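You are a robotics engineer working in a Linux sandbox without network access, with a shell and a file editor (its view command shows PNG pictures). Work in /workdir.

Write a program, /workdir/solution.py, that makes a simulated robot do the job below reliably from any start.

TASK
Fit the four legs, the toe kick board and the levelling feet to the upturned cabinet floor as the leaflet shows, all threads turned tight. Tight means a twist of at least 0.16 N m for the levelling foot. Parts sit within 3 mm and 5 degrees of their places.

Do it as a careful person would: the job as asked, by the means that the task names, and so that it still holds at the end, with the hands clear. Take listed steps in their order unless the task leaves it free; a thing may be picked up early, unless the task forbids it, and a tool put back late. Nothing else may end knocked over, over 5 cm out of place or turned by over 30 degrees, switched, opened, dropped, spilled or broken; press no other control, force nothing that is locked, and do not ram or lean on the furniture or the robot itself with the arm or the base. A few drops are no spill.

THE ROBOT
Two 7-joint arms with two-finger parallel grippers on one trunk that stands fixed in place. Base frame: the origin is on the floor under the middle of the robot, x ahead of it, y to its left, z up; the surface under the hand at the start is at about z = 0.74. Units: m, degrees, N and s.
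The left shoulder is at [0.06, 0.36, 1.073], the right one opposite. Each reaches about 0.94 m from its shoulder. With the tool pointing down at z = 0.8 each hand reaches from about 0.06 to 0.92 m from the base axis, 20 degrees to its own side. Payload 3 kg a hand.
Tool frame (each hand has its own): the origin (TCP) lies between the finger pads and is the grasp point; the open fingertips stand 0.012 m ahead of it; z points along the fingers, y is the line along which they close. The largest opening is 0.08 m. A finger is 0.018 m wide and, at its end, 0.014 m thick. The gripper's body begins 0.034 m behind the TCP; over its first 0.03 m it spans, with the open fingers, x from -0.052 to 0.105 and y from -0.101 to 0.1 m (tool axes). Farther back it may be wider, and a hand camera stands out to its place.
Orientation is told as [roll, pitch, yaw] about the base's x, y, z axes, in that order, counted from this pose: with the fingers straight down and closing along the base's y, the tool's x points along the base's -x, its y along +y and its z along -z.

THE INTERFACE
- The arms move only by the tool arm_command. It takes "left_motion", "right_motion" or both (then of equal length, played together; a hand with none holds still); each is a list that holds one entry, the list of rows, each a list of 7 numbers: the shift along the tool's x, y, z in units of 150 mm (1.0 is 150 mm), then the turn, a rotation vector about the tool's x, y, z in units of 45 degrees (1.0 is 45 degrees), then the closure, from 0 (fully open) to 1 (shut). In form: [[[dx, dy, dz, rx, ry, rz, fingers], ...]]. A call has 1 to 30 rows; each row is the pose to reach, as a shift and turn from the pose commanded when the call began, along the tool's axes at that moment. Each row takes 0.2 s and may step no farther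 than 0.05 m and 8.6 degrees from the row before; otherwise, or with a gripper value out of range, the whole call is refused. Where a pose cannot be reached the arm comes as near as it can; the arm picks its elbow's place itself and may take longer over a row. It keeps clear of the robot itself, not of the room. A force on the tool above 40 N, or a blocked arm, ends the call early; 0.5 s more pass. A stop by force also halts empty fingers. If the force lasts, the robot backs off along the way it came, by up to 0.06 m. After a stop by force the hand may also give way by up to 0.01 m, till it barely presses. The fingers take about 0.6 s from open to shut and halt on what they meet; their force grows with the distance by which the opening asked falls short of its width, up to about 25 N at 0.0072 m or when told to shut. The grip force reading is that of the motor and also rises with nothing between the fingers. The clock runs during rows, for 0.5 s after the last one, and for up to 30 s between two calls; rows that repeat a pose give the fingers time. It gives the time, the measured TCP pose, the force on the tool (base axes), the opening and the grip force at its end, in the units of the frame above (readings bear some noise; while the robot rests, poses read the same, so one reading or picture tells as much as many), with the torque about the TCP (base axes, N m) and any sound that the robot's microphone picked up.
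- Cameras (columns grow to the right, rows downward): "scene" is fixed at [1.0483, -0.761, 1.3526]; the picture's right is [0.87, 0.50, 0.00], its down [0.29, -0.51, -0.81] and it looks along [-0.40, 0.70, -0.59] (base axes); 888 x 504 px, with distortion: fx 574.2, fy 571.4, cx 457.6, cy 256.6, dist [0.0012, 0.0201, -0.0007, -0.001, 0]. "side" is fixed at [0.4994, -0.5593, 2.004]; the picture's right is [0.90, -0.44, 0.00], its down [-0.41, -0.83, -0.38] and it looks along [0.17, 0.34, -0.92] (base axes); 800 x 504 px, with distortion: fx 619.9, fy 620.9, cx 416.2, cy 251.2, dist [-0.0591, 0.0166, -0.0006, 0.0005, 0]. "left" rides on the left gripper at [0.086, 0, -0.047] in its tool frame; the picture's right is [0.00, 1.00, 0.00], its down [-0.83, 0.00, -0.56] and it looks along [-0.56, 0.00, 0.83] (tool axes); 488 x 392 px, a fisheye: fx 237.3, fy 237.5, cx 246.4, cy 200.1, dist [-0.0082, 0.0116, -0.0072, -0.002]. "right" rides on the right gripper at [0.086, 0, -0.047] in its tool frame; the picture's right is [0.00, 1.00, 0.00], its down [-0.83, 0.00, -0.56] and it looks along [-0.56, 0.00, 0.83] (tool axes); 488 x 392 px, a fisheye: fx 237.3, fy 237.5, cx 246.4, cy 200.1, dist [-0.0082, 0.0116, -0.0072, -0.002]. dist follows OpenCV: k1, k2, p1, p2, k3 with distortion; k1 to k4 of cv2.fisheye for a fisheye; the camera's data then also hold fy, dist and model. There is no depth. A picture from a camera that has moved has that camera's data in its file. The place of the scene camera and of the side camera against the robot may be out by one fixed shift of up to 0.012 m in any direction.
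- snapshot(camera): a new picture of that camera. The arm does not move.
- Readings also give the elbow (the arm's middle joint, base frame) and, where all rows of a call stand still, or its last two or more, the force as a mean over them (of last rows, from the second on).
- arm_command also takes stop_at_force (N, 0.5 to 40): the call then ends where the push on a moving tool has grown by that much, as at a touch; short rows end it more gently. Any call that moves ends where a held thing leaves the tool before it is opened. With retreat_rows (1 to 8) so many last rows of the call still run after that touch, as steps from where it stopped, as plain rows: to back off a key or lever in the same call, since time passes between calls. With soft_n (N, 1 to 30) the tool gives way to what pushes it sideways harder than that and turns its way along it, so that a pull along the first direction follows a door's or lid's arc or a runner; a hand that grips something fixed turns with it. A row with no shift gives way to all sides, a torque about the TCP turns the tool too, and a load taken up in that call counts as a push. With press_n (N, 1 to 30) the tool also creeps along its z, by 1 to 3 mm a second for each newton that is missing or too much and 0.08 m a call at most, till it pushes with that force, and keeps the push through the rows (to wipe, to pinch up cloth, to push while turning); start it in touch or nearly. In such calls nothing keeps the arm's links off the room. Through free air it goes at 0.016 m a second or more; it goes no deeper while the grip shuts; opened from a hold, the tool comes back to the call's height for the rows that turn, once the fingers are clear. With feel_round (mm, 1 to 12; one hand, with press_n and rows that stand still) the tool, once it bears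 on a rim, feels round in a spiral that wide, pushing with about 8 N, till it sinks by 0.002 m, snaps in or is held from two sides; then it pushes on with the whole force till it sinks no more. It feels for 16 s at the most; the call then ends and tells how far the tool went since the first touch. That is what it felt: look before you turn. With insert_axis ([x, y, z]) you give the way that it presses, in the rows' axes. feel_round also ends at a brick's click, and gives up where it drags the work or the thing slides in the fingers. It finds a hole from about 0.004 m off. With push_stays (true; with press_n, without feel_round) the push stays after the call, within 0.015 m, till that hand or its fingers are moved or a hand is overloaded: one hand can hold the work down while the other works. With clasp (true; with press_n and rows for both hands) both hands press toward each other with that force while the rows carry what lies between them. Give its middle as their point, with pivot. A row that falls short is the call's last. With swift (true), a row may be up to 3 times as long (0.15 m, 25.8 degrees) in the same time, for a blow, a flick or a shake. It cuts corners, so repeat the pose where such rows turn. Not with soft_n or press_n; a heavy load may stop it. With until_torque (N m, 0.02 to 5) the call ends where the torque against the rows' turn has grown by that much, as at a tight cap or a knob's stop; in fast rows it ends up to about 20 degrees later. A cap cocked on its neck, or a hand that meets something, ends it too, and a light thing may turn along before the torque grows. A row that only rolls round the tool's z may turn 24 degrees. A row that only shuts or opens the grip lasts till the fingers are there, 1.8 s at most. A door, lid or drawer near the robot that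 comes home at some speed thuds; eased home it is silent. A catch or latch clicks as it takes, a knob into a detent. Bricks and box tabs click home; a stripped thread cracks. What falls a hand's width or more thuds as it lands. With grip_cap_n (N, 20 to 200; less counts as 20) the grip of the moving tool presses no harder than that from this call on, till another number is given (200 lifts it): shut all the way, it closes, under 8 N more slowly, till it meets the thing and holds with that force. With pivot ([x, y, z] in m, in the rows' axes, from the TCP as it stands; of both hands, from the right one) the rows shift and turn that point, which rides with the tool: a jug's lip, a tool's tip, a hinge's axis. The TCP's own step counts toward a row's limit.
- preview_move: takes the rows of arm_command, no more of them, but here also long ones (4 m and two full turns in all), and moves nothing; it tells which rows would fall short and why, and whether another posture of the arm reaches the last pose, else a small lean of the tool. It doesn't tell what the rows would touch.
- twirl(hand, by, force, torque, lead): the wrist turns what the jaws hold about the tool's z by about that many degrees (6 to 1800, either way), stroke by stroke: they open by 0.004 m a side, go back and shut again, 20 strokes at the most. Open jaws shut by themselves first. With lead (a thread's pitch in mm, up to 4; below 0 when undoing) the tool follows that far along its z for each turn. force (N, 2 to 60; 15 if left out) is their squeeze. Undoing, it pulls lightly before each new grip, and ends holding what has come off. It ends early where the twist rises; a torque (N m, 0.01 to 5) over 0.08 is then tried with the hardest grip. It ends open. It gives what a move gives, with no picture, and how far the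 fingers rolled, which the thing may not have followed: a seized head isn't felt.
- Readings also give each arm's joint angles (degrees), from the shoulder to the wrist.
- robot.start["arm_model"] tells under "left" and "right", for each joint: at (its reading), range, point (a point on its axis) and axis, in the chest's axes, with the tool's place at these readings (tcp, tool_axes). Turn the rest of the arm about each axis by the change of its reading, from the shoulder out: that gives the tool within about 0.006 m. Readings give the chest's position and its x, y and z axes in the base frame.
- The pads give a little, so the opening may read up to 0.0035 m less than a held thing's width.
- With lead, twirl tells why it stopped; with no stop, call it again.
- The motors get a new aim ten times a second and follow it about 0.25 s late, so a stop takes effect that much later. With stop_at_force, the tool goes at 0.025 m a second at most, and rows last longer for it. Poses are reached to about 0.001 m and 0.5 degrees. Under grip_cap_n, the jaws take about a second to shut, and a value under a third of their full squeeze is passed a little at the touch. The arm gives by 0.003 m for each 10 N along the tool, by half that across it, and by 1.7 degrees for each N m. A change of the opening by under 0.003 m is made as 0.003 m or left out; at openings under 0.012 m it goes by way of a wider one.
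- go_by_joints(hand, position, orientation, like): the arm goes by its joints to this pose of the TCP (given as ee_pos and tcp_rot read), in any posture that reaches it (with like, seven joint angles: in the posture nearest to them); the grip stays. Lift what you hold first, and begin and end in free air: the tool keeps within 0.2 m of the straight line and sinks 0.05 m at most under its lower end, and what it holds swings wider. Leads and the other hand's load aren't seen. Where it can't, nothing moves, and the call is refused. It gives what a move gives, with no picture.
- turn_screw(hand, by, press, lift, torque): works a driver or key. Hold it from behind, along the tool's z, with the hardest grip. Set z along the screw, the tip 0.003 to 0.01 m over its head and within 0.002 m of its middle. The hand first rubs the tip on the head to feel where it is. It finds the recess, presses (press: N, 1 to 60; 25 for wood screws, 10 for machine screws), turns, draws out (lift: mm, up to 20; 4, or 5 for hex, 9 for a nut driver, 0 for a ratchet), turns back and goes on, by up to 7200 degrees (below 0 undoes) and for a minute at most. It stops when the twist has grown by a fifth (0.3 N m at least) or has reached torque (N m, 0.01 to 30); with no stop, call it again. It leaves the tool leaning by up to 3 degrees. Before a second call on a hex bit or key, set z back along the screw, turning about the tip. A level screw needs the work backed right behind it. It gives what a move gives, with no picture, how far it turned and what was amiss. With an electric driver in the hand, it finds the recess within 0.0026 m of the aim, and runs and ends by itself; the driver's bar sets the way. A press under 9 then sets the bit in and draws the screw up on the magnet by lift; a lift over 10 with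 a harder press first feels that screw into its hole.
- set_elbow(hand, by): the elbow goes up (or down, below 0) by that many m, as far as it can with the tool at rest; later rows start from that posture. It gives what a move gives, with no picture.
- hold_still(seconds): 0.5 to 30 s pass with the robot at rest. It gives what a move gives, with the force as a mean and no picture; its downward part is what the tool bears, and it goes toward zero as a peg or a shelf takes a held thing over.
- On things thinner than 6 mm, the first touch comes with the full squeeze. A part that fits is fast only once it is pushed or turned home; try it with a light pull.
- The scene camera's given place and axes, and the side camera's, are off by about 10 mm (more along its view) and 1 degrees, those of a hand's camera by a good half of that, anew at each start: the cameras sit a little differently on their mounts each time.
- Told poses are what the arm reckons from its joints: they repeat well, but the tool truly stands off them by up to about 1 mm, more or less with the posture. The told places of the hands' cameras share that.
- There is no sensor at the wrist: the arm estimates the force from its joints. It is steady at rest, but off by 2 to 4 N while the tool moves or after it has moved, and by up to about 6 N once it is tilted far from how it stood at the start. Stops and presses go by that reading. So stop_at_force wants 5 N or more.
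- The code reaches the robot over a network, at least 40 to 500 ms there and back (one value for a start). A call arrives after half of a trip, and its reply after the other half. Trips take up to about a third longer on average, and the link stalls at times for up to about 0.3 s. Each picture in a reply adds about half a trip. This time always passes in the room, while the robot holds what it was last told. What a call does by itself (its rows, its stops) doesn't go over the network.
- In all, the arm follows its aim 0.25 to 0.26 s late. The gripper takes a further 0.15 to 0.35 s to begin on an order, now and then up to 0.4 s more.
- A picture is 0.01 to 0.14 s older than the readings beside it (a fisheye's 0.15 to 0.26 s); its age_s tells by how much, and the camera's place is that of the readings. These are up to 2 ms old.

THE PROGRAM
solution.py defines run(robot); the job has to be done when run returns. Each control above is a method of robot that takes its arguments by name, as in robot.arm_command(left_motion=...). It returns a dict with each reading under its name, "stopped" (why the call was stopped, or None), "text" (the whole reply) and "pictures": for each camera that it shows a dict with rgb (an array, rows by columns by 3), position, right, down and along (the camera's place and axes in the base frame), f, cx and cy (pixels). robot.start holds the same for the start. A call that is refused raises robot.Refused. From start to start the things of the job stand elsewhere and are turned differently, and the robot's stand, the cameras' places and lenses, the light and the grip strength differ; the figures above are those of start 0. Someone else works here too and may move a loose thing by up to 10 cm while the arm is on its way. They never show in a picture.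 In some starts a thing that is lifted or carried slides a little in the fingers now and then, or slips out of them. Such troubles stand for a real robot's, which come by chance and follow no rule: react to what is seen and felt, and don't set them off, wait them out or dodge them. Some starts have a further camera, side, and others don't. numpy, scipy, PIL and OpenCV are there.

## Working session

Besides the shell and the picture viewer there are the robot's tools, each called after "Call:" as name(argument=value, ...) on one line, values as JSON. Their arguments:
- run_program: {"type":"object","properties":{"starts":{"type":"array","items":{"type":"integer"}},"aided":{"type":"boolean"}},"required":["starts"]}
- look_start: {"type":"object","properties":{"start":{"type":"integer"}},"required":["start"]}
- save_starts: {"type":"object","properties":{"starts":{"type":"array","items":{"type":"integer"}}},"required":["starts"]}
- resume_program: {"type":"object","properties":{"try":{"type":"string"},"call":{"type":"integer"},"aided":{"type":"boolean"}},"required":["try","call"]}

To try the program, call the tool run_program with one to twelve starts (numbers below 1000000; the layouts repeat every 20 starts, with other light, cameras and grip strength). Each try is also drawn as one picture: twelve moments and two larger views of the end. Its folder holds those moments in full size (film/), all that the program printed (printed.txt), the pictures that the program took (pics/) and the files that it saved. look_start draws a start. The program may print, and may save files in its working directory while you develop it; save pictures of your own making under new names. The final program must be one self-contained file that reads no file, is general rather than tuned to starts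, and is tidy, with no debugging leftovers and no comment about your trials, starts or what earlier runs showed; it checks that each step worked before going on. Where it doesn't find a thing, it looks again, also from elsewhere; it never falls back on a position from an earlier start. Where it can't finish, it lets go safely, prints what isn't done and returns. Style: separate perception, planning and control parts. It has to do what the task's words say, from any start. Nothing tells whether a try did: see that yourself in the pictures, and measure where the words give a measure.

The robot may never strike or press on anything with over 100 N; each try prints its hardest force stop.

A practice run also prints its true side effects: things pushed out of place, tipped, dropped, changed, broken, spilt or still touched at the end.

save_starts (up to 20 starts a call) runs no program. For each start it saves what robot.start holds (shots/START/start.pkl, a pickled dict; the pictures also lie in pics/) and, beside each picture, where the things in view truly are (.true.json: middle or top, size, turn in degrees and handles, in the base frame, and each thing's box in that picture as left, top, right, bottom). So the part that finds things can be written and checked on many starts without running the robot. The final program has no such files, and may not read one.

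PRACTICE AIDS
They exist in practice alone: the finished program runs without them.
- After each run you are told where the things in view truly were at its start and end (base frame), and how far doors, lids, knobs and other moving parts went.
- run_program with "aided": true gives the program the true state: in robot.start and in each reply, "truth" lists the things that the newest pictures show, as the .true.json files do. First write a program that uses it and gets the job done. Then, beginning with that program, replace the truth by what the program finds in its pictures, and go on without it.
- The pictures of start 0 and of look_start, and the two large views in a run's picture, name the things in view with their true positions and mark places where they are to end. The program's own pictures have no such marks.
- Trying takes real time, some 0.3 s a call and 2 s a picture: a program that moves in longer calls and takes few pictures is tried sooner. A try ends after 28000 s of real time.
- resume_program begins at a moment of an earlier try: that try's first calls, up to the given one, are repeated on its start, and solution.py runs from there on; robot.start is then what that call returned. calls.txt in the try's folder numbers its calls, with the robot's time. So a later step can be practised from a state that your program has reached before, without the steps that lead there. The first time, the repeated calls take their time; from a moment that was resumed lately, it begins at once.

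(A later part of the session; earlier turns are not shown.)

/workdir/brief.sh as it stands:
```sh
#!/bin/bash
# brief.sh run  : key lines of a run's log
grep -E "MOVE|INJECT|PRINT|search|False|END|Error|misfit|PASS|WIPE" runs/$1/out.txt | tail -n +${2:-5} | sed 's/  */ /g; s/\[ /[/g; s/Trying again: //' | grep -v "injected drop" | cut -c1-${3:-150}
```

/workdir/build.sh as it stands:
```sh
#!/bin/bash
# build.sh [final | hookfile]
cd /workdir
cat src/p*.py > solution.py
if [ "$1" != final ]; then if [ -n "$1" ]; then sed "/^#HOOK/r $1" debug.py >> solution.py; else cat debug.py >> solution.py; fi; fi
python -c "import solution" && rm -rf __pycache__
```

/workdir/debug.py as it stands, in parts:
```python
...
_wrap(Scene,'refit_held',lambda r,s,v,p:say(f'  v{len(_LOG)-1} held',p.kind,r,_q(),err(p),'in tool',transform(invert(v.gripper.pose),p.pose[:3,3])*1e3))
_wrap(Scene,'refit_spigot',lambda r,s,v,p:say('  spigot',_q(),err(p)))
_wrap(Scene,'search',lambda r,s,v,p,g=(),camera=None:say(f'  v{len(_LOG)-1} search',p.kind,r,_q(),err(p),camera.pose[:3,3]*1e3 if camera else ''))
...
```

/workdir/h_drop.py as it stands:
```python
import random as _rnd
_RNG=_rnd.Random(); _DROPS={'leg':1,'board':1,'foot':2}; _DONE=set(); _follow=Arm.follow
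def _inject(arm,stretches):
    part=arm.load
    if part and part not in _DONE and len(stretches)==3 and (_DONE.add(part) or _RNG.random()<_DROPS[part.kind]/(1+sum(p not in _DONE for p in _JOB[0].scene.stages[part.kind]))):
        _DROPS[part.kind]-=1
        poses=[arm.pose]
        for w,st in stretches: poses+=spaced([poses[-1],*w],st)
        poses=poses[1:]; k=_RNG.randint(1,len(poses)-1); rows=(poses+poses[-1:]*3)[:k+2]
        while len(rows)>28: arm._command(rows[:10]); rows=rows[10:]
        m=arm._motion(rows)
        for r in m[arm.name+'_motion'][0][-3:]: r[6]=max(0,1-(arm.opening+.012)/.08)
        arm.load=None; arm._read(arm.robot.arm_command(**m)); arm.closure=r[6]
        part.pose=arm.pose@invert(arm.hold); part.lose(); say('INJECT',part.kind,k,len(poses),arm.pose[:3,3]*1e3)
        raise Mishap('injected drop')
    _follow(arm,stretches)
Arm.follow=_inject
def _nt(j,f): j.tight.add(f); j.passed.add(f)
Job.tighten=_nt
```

Call:
run_program(starts=[4,16,17], aided=true)

```text
start 4: the program crashed; ended at 164 s after 55 calls; force stops 0; side effects: cl leg1 is still touched; picture: runs/034_start4/film.png
truly, at the start (base frame, m): cabinet floor middle [0.82, -0.198, 0.76], turned -79.0 degrees; cabinet leg middle [0.655, 0.135, 0.798], turned -90.0 degrees; cabinet leg middle [0.725, 0.135, 0.798], turned -90.0 degrees; cabinet leg middle [0.795, 0.135, 0.798], turned -90.0 degrees; cabinet leg middle [0.865, 0.135, 0.798], turned -90.0 degrees; toe kick board middle [0.76, -0.472, 0.794], turned -180.0 degrees; levelling foot middle [0.655, 0.065, 0.765], turned -90.0 degrees; levelling foot middle [0.725, 0.065, 0.765], turned -90.0 degrees; levelling foot middle [0.795, 0.065, 0.765], turned -90.0 degrees; levelling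 foot middle [0.865, 0.065, 0.765], turned -90.0 degrees
truly, at the end (base frame, m): cabinet floor middle [0.699, -0.209, 0.76], turned -90.0 degrees; cabinet leg middle [0.655, 0.134, 0.829], turned -90.0 degrees; cabinet leg middle [0.725, 0.135, 0.798], turned -90.0 degrees; cabinet leg middle [0.795, 0.135, 0.798], turned -90.0 degrees; cabinet leg middle [0.865, 0.135, 0.798], turned -90.0 degrees; toe kick board middle [0.76, -0.472, 0.794], turned -180.0 degrees; levelling foot middle [0.655, 0.065, 0.765], turned -90.0 degrees; levelling foot middle [0.725, 0.065, 0.765], turned -90.0 degrees; levelling foot middle [0.795, 0.065, 0.765], turned -90.0 degrees; levelling foot middle [0.865, 0.065, 0.765], turned -90.0 degrees
Traceback (most recent call last):
  File "solution.py", line 1993, in run
    try: _run(_R(robot))
         ~~~~^^^^^^^^^^^
  File "solution.py", line 1909, in run
    job.do()
    ~~~~~~^^
  File "solution.py", line 1514, in do
    if not self.step():
           ~~~~~~~~~^^
  File "solution.py", line 1538, in step
    self.move_one_of(scene.loose(kind))
    ~~~~~~~~~~~~~~~~^^^^^^^^^^^^^^^^^^^
  File "solution.py", line 1555, in move_one_of
    self.carry(move)
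    ~~~~~~~~~~^^^^^^
  File "solution.py", line 1785, in carry
    self.check_hold(arm, view, spigot=True)
    ~~~~~~~~~~~~~~~^^^^^^^^^^^^^^^^^^^^^^^^
  File "solution.py", line 1825, in check_hold
    self.scene.refit_spigot([view], part, WELL_SEEN)
    ~~~~~~~~~~~~~~~~~~~~~~~^^^^^^^^^^^^^^^^^^^^^^^^^
  File "solution.py", line 1947, in g
    if after: after(r,*a,**k)
              ~~~~~^^^^^^^^^^
TypeError: <lambda>() takes 4 positional arguments but 5 were given

start 16: the program crashed; ended at 154 s after 55 calls; force stops 0; side effects: cl leg1 is still touched; picture: runs/034_start16/film.png
truly, at the start (base frame, m): cabinet floor middle [0.767, -0.167, 0.76], turned -85.0 degrees; cabinet leg middle [0.655, 0.135, 0.798], turned -90.0 degrees; cabinet leg middle [0.725, 0.135, 0.798], turned -90.0 degrees; cabinet leg middle [0.795, 0.135, 0.798], turned -90.0 degrees; cabinet leg middle [0.865, 0.135, 0.798], turned -90.0 degrees; toe kick board middle [0.76, -0.472, 0.794], turned -180.0 degrees; levelling foot middle [0.655, 0.065, 0.765], turned -90.0 degrees; levelling foot middle [0.725, 0.065, 0.765], turned -90.0 degrees; levelling foot middle [0.795, 0.065, 0.765], turned -90.0 degrees; levelling foot middle [0.865, 0.065, 0.765], turned -90.0 degrees
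truly, at the end (base frame, m): cabinet floor middle [0.695, -0.202, 0.76], turned -90.0 degrees; cabinet leg middle [0.654, 0.135, 0.83], turned -90.0 degrees; cabinet leg middle [0.725, 0.135, 0.798], turned -90.0 degrees; cabinet leg middle [0.795, 0.135, 0.798], turned -90.0 degrees; cabinet leg middle [0.865, 0.135, 0.798], turned -90.0 degrees; toe kick board middle [0.76, -0.472, 0.794], turned -180.0 degrees; levelling foot middle [0.655, 0.065, 0.765], turned -90.0 degrees; levelling foot middle [0.725, 0.065, 0.765], turned -90.0 degrees; levelling foot middle [0.795, 0.065, 0.765], turned -90.0 degrees; levelling foot middle [0.865, 0.065, 0.765], turned -90.0 degrees
Traceback (most recent call last):
  File "solution.py", line 1993, in run
    try: _run(_R(robot))
         ~~~~^^^^^^^^^^^
  File "solution.py", line 1909, in run
    job.do()
    ~~~~~~^^
  File "solution.py", line 1514, in do
    if not self.step():
           ~~~~~~~~~^^
  File "solution.py", line 1538, in step
    self.move_one_of(scene.loose(kind))
    ~~~~~~~~~~~~~~~~^^^^^^^^^^^^^^^^^^^
  File "solution.py", line 1555, in move_one_of
    self.carry(move)
    ~~~~~~~~~~^^^^^^
  File "solution.py", line 1785, in carry
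    self.check_hold(arm, view, spigot=True)
    ~~~~~~~~~~~~~~~^^^^^^^^^^^^^^^^^^^^^^^^
  File "solution.py", line 1825, in check_hold
    self.scene.refit_spigot([view], part, WELL_SEEN)
    ~~~~~~~~~~~~~~~~~~~~~~~^^^^^^^^^^^^^^^^^^^^^^^^^
  File "solution.py", line 1947, in g
    if after: after(r,*a,**k)
              ~~~~~^^^^^^^^^^
TypeError: <lambda>() takes 4 positional arguments but 5 were given

start 17: the program crashed; ended at 152 s after 57 calls; force stops 0; side effects: cl leg1 is still touched; picture: runs/034_start17/film.png
truly, at the start (base frame, m): cabinet floor middle [0.749, -0.182, 0.76], turned -82.0 degrees; cabinet leg middle [0.655, 0.135, 0.798], turned -90.0 degrees; cabinet leg middle [0.725, 0.135, 0.798], turned -90.0 degrees; cabinet leg middle [0.795, 0.135, 0.798], turned -90.0 degrees; cabinet leg middle [0.865, 0.135, 0.798], turned -90.0 degrees; toe kick board middle [0.76, -0.473, 0.794], turned 180.0 degrees; levelling foot middle [0.655, 0.065, 0.765], turned -90.0 degrees; levelling foot middle [0.725, 0.065, 0.765], turned -90.0 degrees; levelling foot middle [0.795, 0.065, 0.765], turned -90.0 degrees; levelling foot middle [0.865, 0.065, 0.765], turned -90.0 degrees
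truly, at the end (base frame, m): cabinet floor middle [0.699, -0.207, 0.76], turned -90.0 degrees; cabinet leg middle [0.655, 0.135, 0.83], turned -90.0 degrees; cabinet leg middle [0.725, 0.135, 0.798], turned -90.0 degrees; cabinet leg middle [0.795, 0.135, 0.798], turned -90.0 degrees; cabinet leg middle [0.865, 0.135, 0.798], turned -90.0 degrees; toe kick board middle [0.76, -0.473, 0.794], turned 180.0 degrees; levelling foot middle [0.655, 0.065, 0.765], turned -90.0 degrees; levelling foot middle [0.725, 0.065, 0.765], turned -90.0 degrees; levelling foot middle [0.795, 0.065, 0.765], turned -90.0 degrees; levelling foot middle [0.865, 0.065, 0.765], turned -90.0 degrees
Traceback (most recent call last):
  File "solution.py", line 1993, in run
    try: _run(_R(robot))
         ~~~~^^^^^^^^^^^
  File "solution.py", line 1909, in run
    job.do()
    ~~~~~~^^
  File "solution.py", line 1514, in do
    if not self.step():
           ~~~~~~~~~^^
  File "solution.py", line 1538, in step
    self.move_one_of(scene.loose(kind))
    ~~~~~~~~~~~~~~~~^^^^^^^^^^^^^^^^^^^
  File "solution.py", line 1555, in move_one_of
    self.carry(move)
    ~~~~~~~~~~^^^^^^
  File "solution.py", line 1785, in carry
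    self.check_hold(arm, view, spigot=True)
    ~~~~~~~~~~~~~~~^^^^^^^^^^^^^^^^^^^^^^^^
  File "solution.py", line 1825, in check_hold
    self.scene.refit_spigot([view], part, WELL_SEEN)
    ~~~~~~~~~~~~~~~~~~~~~~~^^^^^^^^^^^^^^^^^^^^^^^^^
  File "solution.py", line 1947, in g
    if after: after(r,*a,**k)
              ~~~~~^^^^^^^^^^
TypeError: <lambda>() takes 4 positional arguments but 5 were given
```

```bash
cd /workdir && sed -i "s/_wrap(Scene,'refit_spigot',lambda r,s,v,p:/_wrap(Scene,'refit_spigot',lambda r,s,v,p,*a:/" debug.py && grep -c "lambda r,s,v,p,\*a" debug.py && ./build.sh h_drop.py && echo built
```

```text
1
built
```

Call:
run_program(starts=[4,16,17], aided=true)

```text
start 4: the program ran to its end; ended at 1131 s after 340 calls; force stops 0; side effects: none; picture: runs/035_start4/film.png
truly, at the start (base frame, m): cabinet floor middle [0.82, -0.198, 0.76], turned -79.0 degrees; cabinet leg middle [0.655, 0.135, 0.798], turned -90.0 degrees; cabinet leg middle [0.725, 0.135, 0.798], turned -90.0 degrees; cabinet leg middle [0.795, 0.135, 0.798], turned -90.0 degrees; cabinet leg middle [0.865, 0.135, 0.798], turned -90.0 degrees; toe kick board middle [0.76, -0.472, 0.794], turned -180.0 degrees; levelling foot middle [0.655, 0.065, 0.765], turned -90.0 degrees; levelling foot middle [0.725, 0.065, 0.765], turned -90.0 degrees; levelling foot middle [0.795, 0.065, 0.765], turned -90.0 degrees; levelling foot middle [0.865, 0.065, 0.765], turned -90.0 degrees
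truly, at the end (base frame, m): cabinet floor middle [0.699, -0.21, 0.76], turned -90.0 degrees; cabinet leg middle [0.623, -0.314, 0.808], turned -91.0 degrees; cabinet leg middle [0.773, -0.315, 0.808], turned -91.0 degrees; cabinet leg middle [0.625, -0.104, 0.808], turned -90.0 degrees; cabinet leg middle [0.775, -0.106, 0.808], turned -90.0 degrees; toe kick board middle [0.787, -0.211, 0.804], turned -90.0 degrees; levelling foot middle [0.773, -0.315, 0.86], turned -121.0 degrees; levelling foot middle [0.672, -0.293, 0.775], turned -103.0 degrees; levelling foot middle [0.795, 0.065, 0.765], turned -90.0 degrees; levelling foot middle [0.865, 0.065, 0.765], turned -90.0 degrees
room where the right hand was to go
Trying again: there is no room where the right hand was to go
Trying again: there is no room where the right hand was to go
Trying again: there is no room where the right hand was to go
Trying again: there is no room where the right hand was to go
Trying again: there is no room where the right hand was to go
Trying again: there is no room where the right hand was to go
Trying again: there is no room where the right hand was to go
Trying again: there is no room where the right hand was to go
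Trying again: there is no room where the right hand was to go
Trying again: there is no room where the right hand was to go
Trying again: there is no room where the right hand was to go
Trying again: there is no room where the right hand was to go
Trying again: there is no room where the right hand was to go
Trying again: there is no room where the right hand was to go
Trying again: there is no room where the right hand was to go
Trying again: there is no room where the right hand was to go
Trying again: there is no room where the right hand was to go
Trying again: there is no room where the right hand was to go
Trying again: there is no room where the right hand was to go
Trying again: there is no room where the right hand was to go
Trying again: there is no room where the right hand was to go
Trying again: there is no room where the right hand was to go
Trying again: there is no room where the right hand was to go
Trying again: there is no room where the right hand was to go
Trying again: there is no room where the right hand was to go
Trying again: there is no room where the right hand was to go
Trying again: there is no room where the right hand was to go
Trying again: there is no room where the right hand was to go
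Trying again: there is no room where the right hand was to go
Trying again: there is no room where the right hand was to go
Trying again: there is no room where the right hand was to go
Trying again: there is no room where the right hand was to go
Trying again: there is no room where the right hand was to go
Trying again: there is no room where the right hand was to go
Trying again: there is no room where the right hand was to go
Trying again: there is no room where the right hand was to go
Trying again: there is no room where the right hand was to go
Trying again: there is no room where the right hand was to go
Trying again: there is no room where the right hand was to go
Not done, since too much went wrong: 4 x foot

start 16: the program ran to its end; ended at 988 s after 467 calls; force stops 0; side effects: none; picture: runs/035_start16/film.png
truly, at the start (base frame, m): cabinet floor middle [0.767, -0.167, 0.76], turned -85.0 degrees; cabinet leg middle [0.655, 0.135, 0.798], turned -90.0 degrees; cabinet leg middle [0.725, 0.135, 0.798], turned -90.0 degrees; cabinet leg middle [0.795, 0.135, 0.798], turned -90.0 degrees; cabinet leg middle [0.865, 0.135, 0.798], turned -90.0 degrees; toe kick board middle [0.76, -0.472, 0.794], turned -180.0 degrees; levelling foot middle [0.655, 0.065, 0.765], turned -90.0 degrees; levelling foot middle [0.725, 0.065, 0.765], turned -90.0 degrees; levelling foot middle [0.795, 0.065, 0.765], turned -90.0 degrees; levelling foot middle [0.865, 0.065, 0.765], turned -90.0 degrees
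truly, at the end (base frame, m): cabinet floor middle [0.697, -0.203, 0.76], turned -90.0 degrees; cabinet leg middle [0.621, -0.307, 0.808], turned -91.0 degrees; cabinet leg middle [0.772, -0.099, 0.808], turned -90.0 degrees; cabinet leg middle [0.771, -0.309, 0.808], turned -90.0 degrees; cabinet leg middle [0.623, -0.097, 0.808], turned -90.0 degrees; toe kick board middle [0.784, -0.204, 0.804], turned -90.0 degrees; levelling foot middle [0.771, -0.309, 0.86], turned -60.0 degrees; levelling foot middle [0.621, -0.307, 0.86], turned -120.0 degrees; levelling foot middle [0.623, -0.097, 0.86], turned -22.0 degrees; levelling foot middle [0.772, -0.099, 0.86], turned 37.0 degrees
Trying again: injected drop
Trying again: the leg left the fingers
Trying again: injected drop
Trying again: the board left the fingers
Trying again: the board left the fingers
Trying again: injected drop
Trying again: injected drop

start 17: the program crashed; ended at 545 s after 260 calls; force stops 0; side effects: cl kick is still touched; picture: runs/035_start17/film.png
truly, at the start (base frame, m): cabinet floor middle [0.749, -0.182, 0.76], turned -82.0 degrees; cabinet leg middle [0.655, 0.135, 0.798], turned -90.0 degrees; cabinet leg middle [0.725, 0.135, 0.798], turned -90.0 degrees; cabinet leg middle [0.795, 0.135, 0.798], turned -90.0 degrees; cabinet leg middle [0.865, 0.135, 0.798], turned -90.0 degrees; toe kick board middle [0.76, -0.473, 0.794], turned 180.0 degrees; levelling foot middle [0.655, 0.065, 0.765], turned -90.0 degrees; levelling foot middle [0.725, 0.065, 0.765], turned -90.0 degrees; levelling foot middle [0.795, 0.065, 0.765], turned -90.0 degrees; levelling foot middle [0.865, 0.065, 0.765], turned -90.0 degrees
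truly, at the end (base frame, m): cabinet floor middle [0.697, -0.206, 0.76], turned -91.0 degrees; cabinet leg middle [0.62, -0.309, 0.808], turned -89.0 degrees; cabinet leg middle [0.771, -0.312, 0.808], turned -91.0 degrees; cabinet leg middle [0.774, -0.102, 0.808], turned -93.0 degrees; cabinet leg middle [0.624, -0.1, 0.808], turned -92.0 degrees; toe kick board middle [0.811, -0.524, 0.899], turned 177.0 degrees; levelling foot middle [0.655, 0.065, 0.765], turned -90.0 degrees; levelling foot middle [0.725, 0.065, 0.765], turned -90.0 degrees; levelling foot middle [0.795, 0.065, 0.765], turned -90.0 degrees; levelling foot middle [0.865, 0.065, 0.765], turned -90.0 degrees
Trying again: injected drop
Trying again: injected drop
Trying again: the board left the fingers
Trying again: the board left the fingers
Traceback (most recent call last):
  File "solution.py", line 1993, in run
    try: _run(_R(robot))
         ~~~~^^^^^^^^^^^
  File "solution.py", line 1909, in run
    job.do()
    ~~~~~~^^
  File "solution.py", line 1514, in do
    if not self.step():
           ~~~~~~~~~^^
  File "solution.py", line 1531, in step
    self.move_one_of(scene.loose(kind))
    ~~~~~~~~~~~~~~~~^^^^^^^^^^^^^^^^^^^
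  File "solution.py", line 1555, in move_one_of
    self.carry(move)
    ~~~~~~~~~~^^^^^^
  File "solution.py", line 1780, in carry
    self.lay_down(move)
    ~~~~~~~~~~~~~^^^^^^
  File "solution.py", line 1946, in g
    r=f(*a,**k)
  File "solution.py", line 1802, in lay_down
    self.travel(move.arm, raised(goal, 0.035))
    ~~~~~~~~~~~^^^^^^^^^^^^^^^^^^^^^^^^^^^^^^^
  File "solution.py", line 1579, in travel
    self.pass_over(arm, goal)
    ~~~~~~~~~~~~~~^^^^^^^^^^^
  File "solution.py", line 1587, in pass_over
    arm.follow([(crossing[:1], NEAR_STEP), (crossing, step), ([goal], NEAR_STEP)])
    ~~~~~~~~~~^^^^^^^^^^^^^^^^^^^^^^^^^^^^^^^^^^^^^^^^^^^^^^^^^^^^^^^^^^^^^^^^^^^^
  File "solution.py", line 1987, in _inject
    _follow(arm,stretches)
    ~~~~~~~^^^^^^^^^^^^^^^
  File "solution.py", line 1427, in follow
    self._command(part)
    ~~~~~~~~~~~~~^^^^^^
  File "solution.py", line 1415, in _command
    self._read(self.robot.arm_command(**self._motion(poses), **options))
               ~~~~~~~~~~~~~~~~~~~~~~^^^^^^^^^^^^^^^^^^^^^^^^^^^^^^^^^^
  File "solution.py", line 1933, in f
    r=getattr(s.r,n)(**k); s.n+=1
Refused: row 1 steps farther than a row can; nothing moved
```

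```bash
cd /workdir && cp final_candidate.py solution.py; ./brief.sh 035_start4 5 170 | awk '/no room/{n++; if(n>4) exit} {print}' | tail -25; echo ------; ./brief.sh 035_start17 5 170 | tail -24; echo; grep -v "^ *File\|^    " runs/035_start17/out.txt | tail -12 | cut -c1-260
```

```text
 221.4 MOVE call 88 leg right cost 0.00 [704.1 -260.5 822.6] tilt 0 roll -50 -> [773.4 -316.5 828. ] tilt 0 roll -49 floor
 263.9 MOVE call 110 leg left cost 0.01 [795.9 134.8 818.6] tilt 0 roll 32 -> [625.5 -104.1 828.2] tilt 0 roll 54 floor
 296.6 MOVE call 131 leg left cost 1.63 [864. 134.9 821.7] tilt 20 roll 28 -> [774.2 -105.8 831.3] tilt 20 roll 48 floor
 352.9 misfit 0.13 [0.2 -0.7 -0.1]
 352.9 misfit 0.18 [1. -0. -0.8]
 352.9 misfit 0.28 [-0.8 -0.3 -0.8]
 352.9 misfit 0.13 [0.5 0.6 -0.2]
 352.9 MOVE call 162 board right cost 0.16 [760.6 -500.9 817.6] tilt 0 roll -34 -> [814.4 -212.1 828.4] tilt 0 roll 33 floor
 370.9 INJECT board 8 24 [774.1 -425.4 957.9]
 391.1 v57 search board True q0.85/20 [807.5 -374.3 765. ] err[0.5 -1.3 -0. ] y-167.2/-167 t35.9/36 
 391.1 MOVE call 181 board right cost 4.70 [857.7 -369.3 804. ] tilt 18 roll -38 -> [815.4 -161.3 828.4] tilt 0 roll 30 floor
 468.9 misfit 0.18 [0. -0.4 0.4]
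 468.9 MOVE call 222 foot right cost 0.30 [656.5 65.8 785.3] tilt 0 roll -51 -> [772.6 -317.2 880.5] tilt 1 roll -49 leg
 502.8 MOVE call 243 foot right cost 0.34 [724.9 64.4 782.7] tilt 0 roll -78 -> [622.8 -314.7 878.7] tilt 1 roll -50 leg
 524.1 INJECT foot 25 29 [639.8 -305.4 924.2]
 543.0 v81 search foot True q0.91/15 [672.2 -294.1 774.5] err[0.2 -1.1 -0.5] y-69.2/-103 t54.4/56 
 543.0 MOVE call 262 DRAG foot right [672.2 -295.5 817. ] [697.2 -252.2 817. ]
 543.0 PRINT there is no room where the right hand was to go
 543.0 MOVE call 263 DRAG foot right [672.2 -295.5 817. ] [697.2 -252.2 817. ]
 543.0 PRINT there is no room where the right hand was to go
 543.0 MOVE call 264 DRAG foot right [672.2 -295.5 817. ] [697.2 -252.2 817. ]
 543.0 PRINT there is no room where the right hand was to go
 543.0 MOVE call 265 DRAG foot right [672.2 -295.5 817. ] [697.2 -252.2 817. ]
 543.0 PRINT there is no room where the right hand was to go
 543.0 MOVE call 266 DRAG foot right [672.2 -295.5 817. ] [697.2 -252.2 817. ]
------
 207.5 MOVE call 95 leg left cost 0.01 [793.5 134.1 818.6] tilt 0 roll 32 -> [624.7 -100.6 828. ] tilt 0 roll 54 floor
 224.9 INJECT leg 13 22 [700.1 -33.6 859.5]
 248.7 v35 search leg True q-1.00/0 [698.5 -13.7 785.6] err[-0.5 -0.7 0.6] y95.6/-90 t0.4/0 
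 248.7 MOVE call 115 leg right cost 0.00 [698.4 -13.8 805.6] tilt 0 roll -53 -> [772.7 -103.6 828.4] tilt 0 roll -50 floor
 306.2 MOVE call 152 leg left cost 0.94 [863.8 132.2 821.3] tilt 15 roll 46 -> [623.5 -98.5 831.2] tilt 15 roll 71 floor
 358.1 misfit 0.22 [0.8 -0. 0.6]
 358.1 misfit 0.28 [1.1 0. 0.2]
 358.1 misfit 0.21 [-0.8 0.2 0.5]
 358.1 misfit 0.34 [-1.5 -0.5 -0.5]
 358.1 MOVE call 182 board right cost 0.15 [759.4 -501.6 818.4] tilt 0 roll -34 -> [811.7 -209.8 828.1] tilt 0 roll 32 floor
 376.8 INJECT board 15 24 [797.8 -289.8 957.8]
 397.9 v59 search board True q0.95/20 [843.8 -358.2 796.9] err[-1.2 -1.2 0.9] y-128.3/-121 t90.2/90 
 423.0 v63 search board True q0.95/18 [844.1 -358.4 796.8] err[-0.9 -1.4 0.8] y-128.2/-121 t90.0/90 
 423.0 MOVE call 211 board right cost 7.05 [791.4 -447. 820.3] tilt 31 roll 99 -> [646.1 -635. 802.1] tilt 25 roll -12 table
 446.8 MOVE LAY [646.1 -635. 802.1] tilt 145
 448.5 PRINT the board left the fingers
 471.1 v68 search board True q0.92/20 [842.8 -380.7 796.8] err[-0.2 -1.7 0.8] y-139.1/-130 t90.1/90 
 471.1 MOVE call 231 board right cost 7.03 [778.3 -459.7 824.5] tilt 31 roll 91 -> [646.1 -635. 802.1] tilt 25 roll -12 table
 494.5 MOVE LAY [646.1 -635. 802.1] tilt 145
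 496.7 PRINT the board left the fingers
 518.7 v73 search board True q0.96/20 [840.1 -421.1 797.5] err[0.1 -1.1 0.5] y-163.8/-159 t76.6/77 
 518.7 MOVE call 251 board right cost 10.92 [743.9 -458.5 821.9] tilt 42 roll 76 -> [704.4 -627.8 787.6] tilt 40 roll 2 table
 541.3 MOVE LAY [704.4 -627.8 787.6] tilt 5
 544.7 END cpu 81

 518.7   v73 refit rack True q0.94/1 [763.   98.6 770.1] y-0.3 t0.0
 518.7   v73 search board True q0.96/20 [ 840.1 -421.1  797.5] err[ 0.1 -1.1  0.5] y-163.8/-159 t76.6/77 
 518.7 MOVE call 251 board right cost 10.92 [ 743.9 -458.5  821.9] tilt 42 roll 76 -> [ 704.4 -627.8  787.6] tilt 40 roll 2 table
 528.9   v74 refit board True q0.96/1 [ 838.1 -422.2  797.6] err[-1.9 -2.2  0.6] y-163.8/-159 t76.6/77
 534.1     255 arm_command {'stop_at_force': 10} [0.7422, -0.4582, 0.8473] F [3.0, -0.5, 1.7] w 0.0669 []
 537.4     256 arm_command {'stop_at_force': 10} [0.742, -0.4608, 0.8222] F [0.7, 0.2, 2.0] w 0.0669 []
 541.3 MOVE LAY [ 704.4 -627.8  787.6] tilt 5
 544.7     259 arm_command {} [0.7265, -0.5162, 0.9628] F [2.3, -2.1, -2.2] w 0.0428 ['right hand out of reach, approached as far as the arm can: row 12 (row 12: the arm is stretched; short by 0.011 m and 7.']
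 544.7 Traceback (most recent call last):
Refused: row 1 steps farther than a row can; nothing moved

 544.7 END cpu 81
```

```bash
cd /workdir && cat src/p3_planning.py
```

```text
# =============================================================================================
# Planning
# =============================================================================================

WRIST_BACK, WRIST_OFFSET, WRIST_RADIUS, ARM_LENGTH = 0.207, 0.088, 0.06, 0.719
MOST_TILT, MOST_ROLL, LEAST_SPARE, HOVER = 66, 148, 0.004, 0.055
LANE = 0.7  # how far ahead a part is both well in from the table's edge and well within reach
HAND_POINTS = surface_points(HAND_SOLIDS, 0.06)
FINGER_POINTS = surface_points(finger_solids(0.05), 0.06)


def tool_at(position, heading=0.0, tilt=0.0):
    """A tool pose whose fingers point down and, by the tilt, toward the heading."""
    return upright(position, heading) @ turn(Y, -tilt) @ TOOL_DOWN


class Reach:
    """Where an arm can take its tool.  The methods take one pose or many."""

    def __init__(self, shoulder):
        self.shoulder, self.side = shoulder, np.sign(shoulder[1])
        self.rest = tool_at(shoulder + (0.44, 0.09 * self.side, -0.02))

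    def _inward(self, tools):
        """The direction across the tool in which the wrist stands off toward the shoulder."""
        along, back = tools[..., :3, 2], self.shoulder - tools[..., :3, 3]
        return unit(back - along * np.sum(back * along, axis=-1, keepdims=True))

    def wrist(self, tools):
        return tools[..., :3, 3] - WRIST_BACK * tools[..., :3, 2] + WRIST_OFFSET * self._inward(tools)

    def spare(self, tools):
        """By how much the arm could stretch farther."""
        return ARM_LENGTH - np.linalg.norm(self.wrist(tools) - self.shoulder, axis=-1)

    def roll(self, tools):
        """How far the last joint is from the middle of its range."""
        inward = self._inward(tools)
        sine, cosine = (np.sum(inward * tools[..., :3, axis], axis=-1) for axis in (1, 0))
        return wrap(np.degrees(np.arctan2(sine, cosine)) + 45 * self.side)

    def heading(self, position):
        return np.degrees(np.arctan2(position[1] - self.shoulder[1], position[0] - self.shoulder[0]))

    def strain(self, tools):
        """How awkward tool poses are; inf where they are out of reach or meet the table."""
        tilt, spare, roll = angle_between(tools[..., :3, 2], -Z), self.spare(tools), self.roll(tools)
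        lowest = [(tools[..., 2, :3] @ points.T).min(axis=-1) + tools[..., 2, 3] - TABLE_Z
                  for points in (FINGER_POINTS, HAND_POINTS)]
        possible = ((tilt < MOST_TILT) & (spare > LEAST_SPARE) & (np.abs(roll) < MOST_ROLL)
                    & (lowest[0] > 0.001) & (lowest[1] > 0.005)
                    & (self.wrist(tools)[..., 2] > TABLE_Z + WRIST_RADIUS))
        cost = ((tilt / 25) ** 2 + ((roll - 45 * self.side) / 200) ** 2
                + np.maximum(np.abs(roll) - 130, 0) / 12 + np.maximum(0.018 - spare, 0) / 0.02)
        return np.where(possible, cost, np.inf)

    def between(self, start, goal, count=40):
        """Poses on the straight way between two, turning the way round that the last joint allows."""
        poses = []
        for share in np.linspace(0, 1, count):
            along = unit((1 - share) * start[:3, 2] + share * goal[:3, 2])
            pose = shift((1 - share) * start[:3, 3] + share * goal[:3, 3])
            across = unit(np.cross(along, -X))
            pose[:3, :3] = np.column_stack([np.cross(across, along), across, along])
            roll = (1 - share) * self.roll(start) + share * self.roll(goal)
            poses.append(pose @ turn(Z, self.roll(pose) - roll))
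        return np.array(poses)

    def vantages(self, centre):
        """Tool poses from which the camera sees a spot on the table from several sides."""
        poses = []
        for turned, tilt, height in ((80, 0, 0.93), (0, 0, 0.99), (0, 28, 0.95), (-95, 0, 0.93)):
            facing = upright([*centre[:2], height], self.heading(centre) + turned * self.side)
            pose = facing @ tool_at((-0.05 - 0.004 * tilt, 0, 0), 0, tilt)
            while self.spare(pose) < 0.02:
                pose[:2, 3] += 0.01 * unit(self.shoulder - pose[:3, 3])[:2]
            poses.append(pose)
        return poses


# ---- Keeping clear of things

class Obstacles:
    """Points on the surfaces of some things."""

    def __init__(self, things):
        self.points = np.vstack([np.zeros((0, 3))] + [transform(thing.pose, SURFACES[thing.kind])
                                                      for thing in things])

    def gap(self, solids, pose, most=0.1):
        """The distance to some solids at a pose, up to a limit."""
        low = np.min([solid.centre - solid.half for solid in solids], axis=0) - most
        high = np.max([solid.centre + solid.half for solid in solids], axis=0) + most
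        points = transform(invert(pose), self.points)
        points = points[np.all((points > low) & (points < high), axis=1)]
        return min(signed_distance(solid, points).min(initial=most) for solid in solids)

    def admit(self, reach, tool, opening, margin=0.0007):
        """Whether the fingers, the hand and the wrist have room."""
        wide = margin + 0.005
        return (self.gap(finger_solids(opening), tool, margin) >= margin and self.gap(HAND_SOLIDS, tool, wide) >= wide
                and np.linalg.norm(self.points - reach.wrist(tool), axis=1).min(initial=1) > WRIST_RADIUS + margin)

    def admit_from_above(self, reach, tool, opening):
        """Whether they have room all the way down to a pose."""
        return all(self.admit(reach, raised(tool, rise), opening) for rise in np.linspace(0, HOVER, 5))


def clear_over(base, tool):
    """A tool pose, raised as far as it takes for the fingertips not to catch on a thing as they shut."""
    return raised(tool, max(0.003 - gap_to([base], transform(tool, FINGER_POINTS)), 0))


def route(reach, start, goal, opening, obstacles, load=None):
    """Waypoints from above a start to above a goal, no higher than it takes to pass over everything.

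    A load that could roll away is kept low all along, and well in from the table's edge.
    """
    def passable(tool):
        if not obstacles.admit(reach, tool, opening, 0.012):
            return False
        if load is None:
            return True
        hanging = raised(tool @ invert(start) @ load.pose, -0.015)
        return (obstacles.gap(load.solids, hanging, 0.012) >= 0.012
                and transform(hanging, SURFACES[load.kind])[:, 2].min() > TABLE_Z + 0.012)

    crossing, lowest = reach.between(start, goal), min(start[2, 3], goal[2, 3])
    rolls = load is not None and load.solids[0].round
    if rolls:
        bent, from_ends = crossing.copy(), np.abs(crossing[:, 1, 3:] - crossing[[0, -1], 1, 3]).min(axis=1)
        bent[:, 0, 3] += np.minimum(from_ends / 0.05, 1) * (LANE - bent[:, 0, 3])
        if reach.spare(bent).min() > LEAST_SPARE:
            crossing = bent
    for height in np.arange(lowest, 1.05, 0.01):
        crossing[:, 2, 3] = np.maximum(crossing[:, 2, 3], height)
        if all(map(passable, crossing[::2])):
            break
    if rolls:
        for tool in crossing:
            while tool[2, 3] > lowest and passable(raised(tool, -0.01)) and reach.strain(raised(tool, -0.03)) < np.inf:
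                tool[2, 3] -= 0.01
        crossing[:, 2, 3] = maximum_filter1d(crossing[:, 2, 3], 5)
    return list(crossing)


# ---- Grasps, as tool poses in the frame of the part

# The approach is where the fingers shut; the hold is where the tool then is against the part.
Grasp = namedtuple("Grasp", "approach hold opening cost")
TILTS = [*range(-40, 41, 5), *range(-140, -45, 10), *range(50, 141, 10)]
FINGER_ROOM = 0.024


def round_grasps(point, width, backs, cost=0.0, headings=range(0, 360, 15), tilts=TILTS):
    """Grasps across a round body from all sides; backs tells what it costs to stay back by so much."""
    return [Grasp(pose, pose, min(width + FINGER_ROOM, FULL_OPENING), cost + extra)
            for heading in headings for tilt in tilts for tool in [tool_at(point, heading, tilt)]
            for back, extra in backs.items() for pose in [tool @ shift(0, 0, -back)]]


def plate_grasps():
    """Grasps on the board's long edges.  Taken askew, the plate turns flat to the pads as they shut."""
    grasps = []
    for over, x, heading, tilt, askew in itertools.product((0, 180), (0, -0.025, 0.025, -0.05, 0.05), (0, 180),
                                                           (0, -15, -30), range(-54, 55, 9)):
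        hold = turn(Y, over) @ tool_at((x, 0, BOARD_HEIGHT / 2 - 0.022 - 0.00015 * tilt), heading, tilt)
        approach = hold @ shift(0, 0, -0.004 * bool(askew)) @ turn(X, askew)
        grasps.append(Grasp(approach, hold, 0.04 + abs(askew) * 0.0007, abs(x) * 40 + abs(askew) / 9))
    return grasps


GRASPS = {
    "leg": [grasp for below, cost in ((0.025, 0), (0.012, 0.7), (0.04, 0.7)) for grasp in round_grasps(
        (0, 0, LEG_HEIGHT - below), 2 * LEG_RADIUS, {0: 0, 0.003: 0.2, 0.006: 0.5, 0.01: 1.5}, cost)],
    "foot": (round_grasps((0, 0, FOOT_THICKNESS / 2), 2 * FOOT_RADIUS, {0: 0, 0.007: 0.1, 0.0095: 0.3, 0.012: 1})
             + round_grasps((0, 0, -0.017), 2 * STUD_RADIUS, {0: 0}, 1, tilts=range(-150, 151, 5))),
    "board": plate_grasps(),
}
BODY_POINTS = {"leg": [(0, 0, 0.036), (0, 0, 0.018), (0, 0, 0.055)], "foot": [(0, 0, 0.002)],
               "board": [(x, -RING_OFFSET, np.mean(RING_Z)) for x in (-0.105, 0.105)]}
# A grasp on a ring is good enough for turning the board over on the table.
TABLE_GRASPS = {**GRASPS, "board": GRASPS["board"] + [
    grasp for ring in BODY_POINTS["board"]
    for grasp in round_grasps(ring, 2 * RING_RADIUS, {0: 0, 0.004: 0.5}, 4, (-90, 90), range(-140, 141, 5))]}


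def rough_grasps(part):
    """Grasps from above, however a part lies: good only for getting it out of a corner."""
    return [Grasp(pose, pose, FULL_OPENING, grasp.cost)
            for point in transform(part.pose, BODY_POINTS[part.kind])
            for grasp in round_grasps(point, 0, {0: 0, 0.004: 0.3, 0.008: 1}, tilts=range(-30, 31, 15))
            for pose in [invert(part.pose) @ grasp.approach]
            if part.kind == "foot" or abs(pose[2, 1]) < 0.65]


def floor_grasps(scene):
    """Grasps by which to draw the floor along: on each socket, or on the topmost part in it."""
    grasps = []
    for x, y in SOCKETS:
        point, width = (x, y, 0.02), SOCKET_WIDTH
        for part in scene.riders(scene.floor):
            seat = transform(invert(scene.floor.pose), part.pose[:3, 3])
            if part.kind != "board" and np.hypot(seat[0] - x, seat[1] - y) < 0.02:
                rise, radius = (LEG_HEIGHT - 0.03, LEG_RADIUS) if part.kind == "leg" else (FOOT_THICKNESS, FOOT_RADIUS)
                point, width = seat + rise * Z, 2 * radius
        grasps += round_grasps(point, width, {0: 0}, 20 * point[2] + 2 * y, QUARTER_TURNS, (0, -15, 15))
    return grasps


# ---- Choosing what goes where

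class Move(namedtuple("Move", "cost arm part grasp place yaw")):
    """A part taken by a grasp and put in a place.  Start and end are the tool's poses."""

    @property
    def start(self):
        return self.part.pose @ self.grasp.approach

    @property
    def end(self):
        return self.place.pose(self.yaw) @ self.grasp.hold


Drag = namedtuple("Drag", "arm part start end")
CRADLE_OPENING, HANDY_DISTANCE = 0.016, 0.68
TWISTS = (0, 5, -5, 10, -10)  # degrees by which a spigot that jams is tried

# How a part may be laid on the table: by how much it is tipped over when it is let go, how high
# above the table that is, and by how much it is tipped over when it has settled.
RESTS = {"leg": [(90, 0, 90)], "foot": [(56, 0, 56), (76, 0.008, 56), (80, 0.02, 56)],
         "board": [(30, 0, 36), (5, 0, 36), (-145, 0, -90)]}
SPINS = {"leg": range(0, 360, 15), "foot": range(0, 360, 15), "board": (0,)}


def on_table(kind, pose):
    """The pose in which a part touches the table, straight over or under another pose."""
    return raised(pose, TABLE_Z - transform(pose, SURFACES[kind])[:, 2].min())


class Planner:
    """Chooses arms, grasps and places from what is believed about the scene."""

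    def __init__(self, scene, arms):
        self.scene, self.arms = scene, arms
        self.failed_tools, self.openings = [], {}

    def _distrust(self, tools):
        """What it costs to try again tool poses like those that did not work."""
        return sum(3.0 * (np.linalg.norm(tools[..., :3, 3] - failed[:3, 3], axis=-1) < 0.015)
                   * (np.sum(tools[..., :3, :3] * failed[:3, :3], axis=(-2, -1)) > 2.88)
                   for failed in self.failed_tools)

    def _within_reach(self, part, pose, places, arms, grasps):
        """The moves of a part from a pose (None: it is in the hand) to the places, the easiest first."""
        approaches, holds, _, costs = (np.array(column) for column in zip(*grasps))
        picks = dict.fromkeys(arms, costs)
        if pose is not None:
            tools = pose @ approaches
            picks = {arm: costs + arm.reach.strain(tools) + self._distrust(tools) for arm in arms}
        targets = [(arm, place, yaw) for arm in arms for place in places for yaw in place.yaws]
        table = np.full((len(targets), len(grasps)), np.inf)
        for row, (arm, place, yaw) in zip(table, targets):
            usable = np.isfinite(picks[arm])
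            tools = place.pose(yaw) @ holds[usable]
            row[usable] = picks[arm][usable] + arm.reach.strain(tools) + self._distrust(tools)
        possible = np.flatnonzero(np.isfinite(table))
        for index in possible[np.argsort(table.flat[possible])]:
            arm, place, yaw = targets[index // len(grasps)]
            yield Move(table.flat[index], arm, part, grasps[index % len(grasps)], place, yaw)

    def _opening(self, arm, tool, widest, obstacles):
        """How far the fingers can be open on their way down to a pose; None if there is no room."""
        key = arm, tool.tobytes()
        if key not in self.openings:
            self.openings[key] = next((opening for opening in (widest, widest - FINGER_ROOM / 2)
                                       if obstacles.admit_from_above(arm.reach, tool, opening)), None)
        return self.openings[key]

    def moves(self, part, places, pose=None, grasps=None):
        """The moves of a part to the places for which there is also room, the easiest first.

        They begin where the part is, be that in a hand, or else at a given pose.
        """
        holders = [arm for arm in self.arms if arm.load is part and pose is None]
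        if holders:
            grasps = [Grasp(arm.hold, arm.hold, min(arm.opening + FINGER_ROOM, FULL_OPENING), 0) for arm in holders]
        pose = part.pose if pose is None else pose
        riders = self.scene.riders(part)
        others = self.scene.known(part, *riders)
        before, after = Obstacles(others + riders + [part.at(pose)]), Obstacles(others)
        trials = 0
        for move in self._within_reach(part, None if holders else pose, places, holders or self.arms,
                                       grasps or GRASPS[part.kind]):
            arm, grasp = move.arm, move.grasp
            opening = grasp.opening if holders else self._opening(arm, pose @ grasp.approach, grasp.opening, before)
            if opening:
                if after.admit_from_above(arm.reach, move.end, grasp.opening):
                    yield move._replace(grasp=grasp._replace(opening=opening))
                trials += 1
                if trials > 600:
                    return

    def next_moves(self, parts):
        """Moves that bring one of the parts to a place in the work or nearer to that, the best first.

        Parts that lie about come first.  Parts and places are paired so that no part is left with a
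        place that no arm can take it to.
        """
        def least_cost(part, place):
            moves = self._within_reach(part, part.pose, [place], self.arms, GRASPS[part.kind])
            return next((move.cost for move in moves), 100)

        self.openings.clear()
        parts = sorted(parts, key=lambda part: (part.place is not None, part.pose[0, 3]))
        places = self.scene.open_goals(parts[0].kind)
        rows, columns = linear_sum_assignment([[least_cost(part, place) for place in places] for part in parts])
        paired = {parts[row]: [places[column]] for row, column in zip(rows, columns)}
        group = [part for part in parts if part.place is None] or parts
        for part in group:
            yield from itertools.islice(self.moves(part, paired.get(part, places)), 4)
        for part in group:
            yield from itertools.islice(self.moves(part, places), 4)
        for part in group:
            yield from self.detours(part, places)
        for part in group:
            if all(arm.load is not part for arm in self.arms):
                yield from self.drags(part)
                yield from self.clearings(part)

    def detours(self, part, goals):
        """Moves that put a part in a stand or on the table so that it can be taken better from there."""
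        stands = self.scene.free(self.scene.stands[part.kind])
        if part.place is None:
            yield from itertools.islice(self.moves(part, stands), 4)
        rests = [(Place(None, raised(on_table(part.kind, spot @ turn(X, tipped)), height), SPINS[part.kind]),
                  on_table(part.kind, spot @ turn(X, settled)))
                 for tipped, height, settled in RESTS[part.kind] for spot in self.free_spots(part, turn(X, settled))]
        for further in range(1 + (part.kind == "board")):
            yield from self.layings(part, None, rests, goals + stands, further)
        grasps = rough_grasps(part)
        for place in self.places_aside(part):
            yield from itertools.islice(self.moves(part, [place], grasps=grasps), 2)

    def layings(self, part, pose, rests, places, further):
        """Moves onto the table from which a part gets to one of the places by so many further layings.

        Each rest is a place in which to let go and the pose in which the part then settles.
        """
        for release, settled in rests:
            moves = list(itertools.islice(self.moves(part, [release], pose, TABLE_GRASPS[part.kind]), 2))
            if moves and any(self.layings(part, settled, rests[::3], places, further - 1) if further
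                             else self.moves(part, places, settled)):
                yield from moves

    def clearings(self, part):
        """Moves that take the nearest other parts out of the work again, to make room around a part."""
        for other in sorted(self.scene.removable(), key=lambda other: distance(other.pose, part.pose)):
            if distance(other.pose, part.pose) < 0.3:
                yield from itertools.islice(self.moves(other, self.scene.free(self.scene.stands[other.kind])), 4)

    def free_spots(self, part, attitude):
        """Level poses on which a part, tipped as given, would lie clear of all else; the handiest first."""
        room, points, spots = self.scene.room_for(part), table_points(0.02).reshape(-1, 3), []
        for heading in range(0, 360, 30):
            footprint = transform(turn(Z, heading) @ attitude, SURFACES[part.kind][::5])
            least = value_under(room, points[:, None] + footprint).min(axis=1)
            merit = np.where(least > 0.025, 4 * np.minimum(least, 0.07), -np.inf)
            merit -= np.abs(points[:, 0] - HANDY_DISTANCE) + np.linalg.norm(points - part.pose[:3, 3], axis=1) / 2
            for _ in range(4):
                best = merit.argmax()
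                if np.isfinite(merit[best]):
                    spots.append((merit[best], upright(points[best], heading)))
                merit[np.linalg.norm(points - points[best], axis=1) < 0.1] = -np.inf
        return [spot for _, spot in sorted(spots, key=lambda spot: -spot[0])]

    def places_aside(self, part):
        """Places on the table for a part that stays tipped as it is."""
        attitude = shift(-part.pose[:3, 3]) @ part.pose
        return [Place(None, on_table(part.kind, spot @ attitude)) for spot in self.free_spots(part, attitude)]

    def drags(self, part):
        """Ways to draw a part into the open with the fingertips pressed on top of it, the best first."""
        surface = transform(part.pose, surface_points(part.solids[:1], 0.004))
        top = surface[surface[:, 2] > surface[:, 2].max() - 0.002].mean(axis=0)
        obstacles, walls = Obstacles(self.scene.known(part)), Obstacles(self.scene.known(part))
        walls.points = walls.points[walls.points[:, 2] > surface[:, 2].min() + 0.004]
        ways = {}
        for direction, length in itertools.product(range(0, 360, 30), (0.05, 0.03)):
            way = length * turn(Z, direction)[:3, 0]
            gaps = [walls.gap(part.solids, shift(share * way) @ part.pose) for share in (0, 0.25, 0.5, 1)]
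            if min(gaps) > min(gaps[0], 0) - 0.001 and self.scene.is_over_table(surface + way):
                ways[gaps[-1] - abs(top[0] + way[0] - HANDY_DISTANCE) / 2] = way
        for merit in sorted(ways, reverse=True):
            options = []
            for arm, heading, tilt in itertools.product(self.arms, range(0, 360, 15), (0, 20, -20, -35, -50)):
                start = tool_at(top + FINGERTIP * Z, heading, tilt)
                tools = np.array([shift(share * ways[merit]) @ start for share in (0, 0.5, 1)])
                cost = arm.reach.strain(tools).max() + self._distrust(start) + abs(start[:3, 1] @ part.pose[:3, 2])
                if np.isfinite(cost) and all(obstacles.admit(arm.reach, tool, CRADLE_OPENING) for tool in tools):
                    options.append((cost, Drag(arm, part, start, tools[-1])))
            yield from (drag for _, drag in sorted(options, key=lambda option: option[0])[:2])

    def twists(self, move):
        """The turns in which to try a part in its place, as far as the hand has room for them."""
        obstacles = Obstacles(self.scene.known(move.part))
        gaps = {twist: obstacles.gap(HAND_SOLIDS, move.place.pose(move.yaw + twist) @ move.grasp.hold, 0.018)
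                for twist in (TWISTS if move.part.kind == "leg" else (0,))}
        return [twist for twist, gap in gaps.items() if gap > gaps[0] - 0.003]

    def socket_spare(self, floor_pose):
        """By how much the arms could stretch farther when working straight down at the farthest socket."""
        tools = np.array([tool_at(transform(floor_pose, (x, y, LEG_HEIGHT + 0.05))) for x, y in SOCKETS])
        return np.max([arm.reach.spare(tools) for arm in self.arms], axis=0).min()

    def is_handy(self, working_pose):
        """Whether the floor lies near enough to its working place."""
        pose = self.scene.floor.pose
        return (self.socket_spare(pose) > 0.025 and distance(pose, working_pose) < 0.025
                and abs(wrap(yaw_of(pose) - yaw_of(working_pose))) < 7)

    def working_place(self):
        """The nearest place for the floor, square to the robot, with all sockets in reach and room around it."""
        floor, obstacles = self.scene.floor, Obstacles(self.scene.known(self.scene.floor))
        steps = sorted(itertools.product(np.arange(-0.25, 0.25, 0.005), repeat=2), key=lambda step: np.hypot(*step))
        for room in (0.075, 0.05, 0.02):
            for step in steps:
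                pose = upright(floor.pose[:3, 3] + (*step, 0), -90)
                if self.socket_spare(pose) > 0.05 and obstacles.gap(floor.solids[:1], pose) > room:
                    return Place(None, pose)
        return None
```

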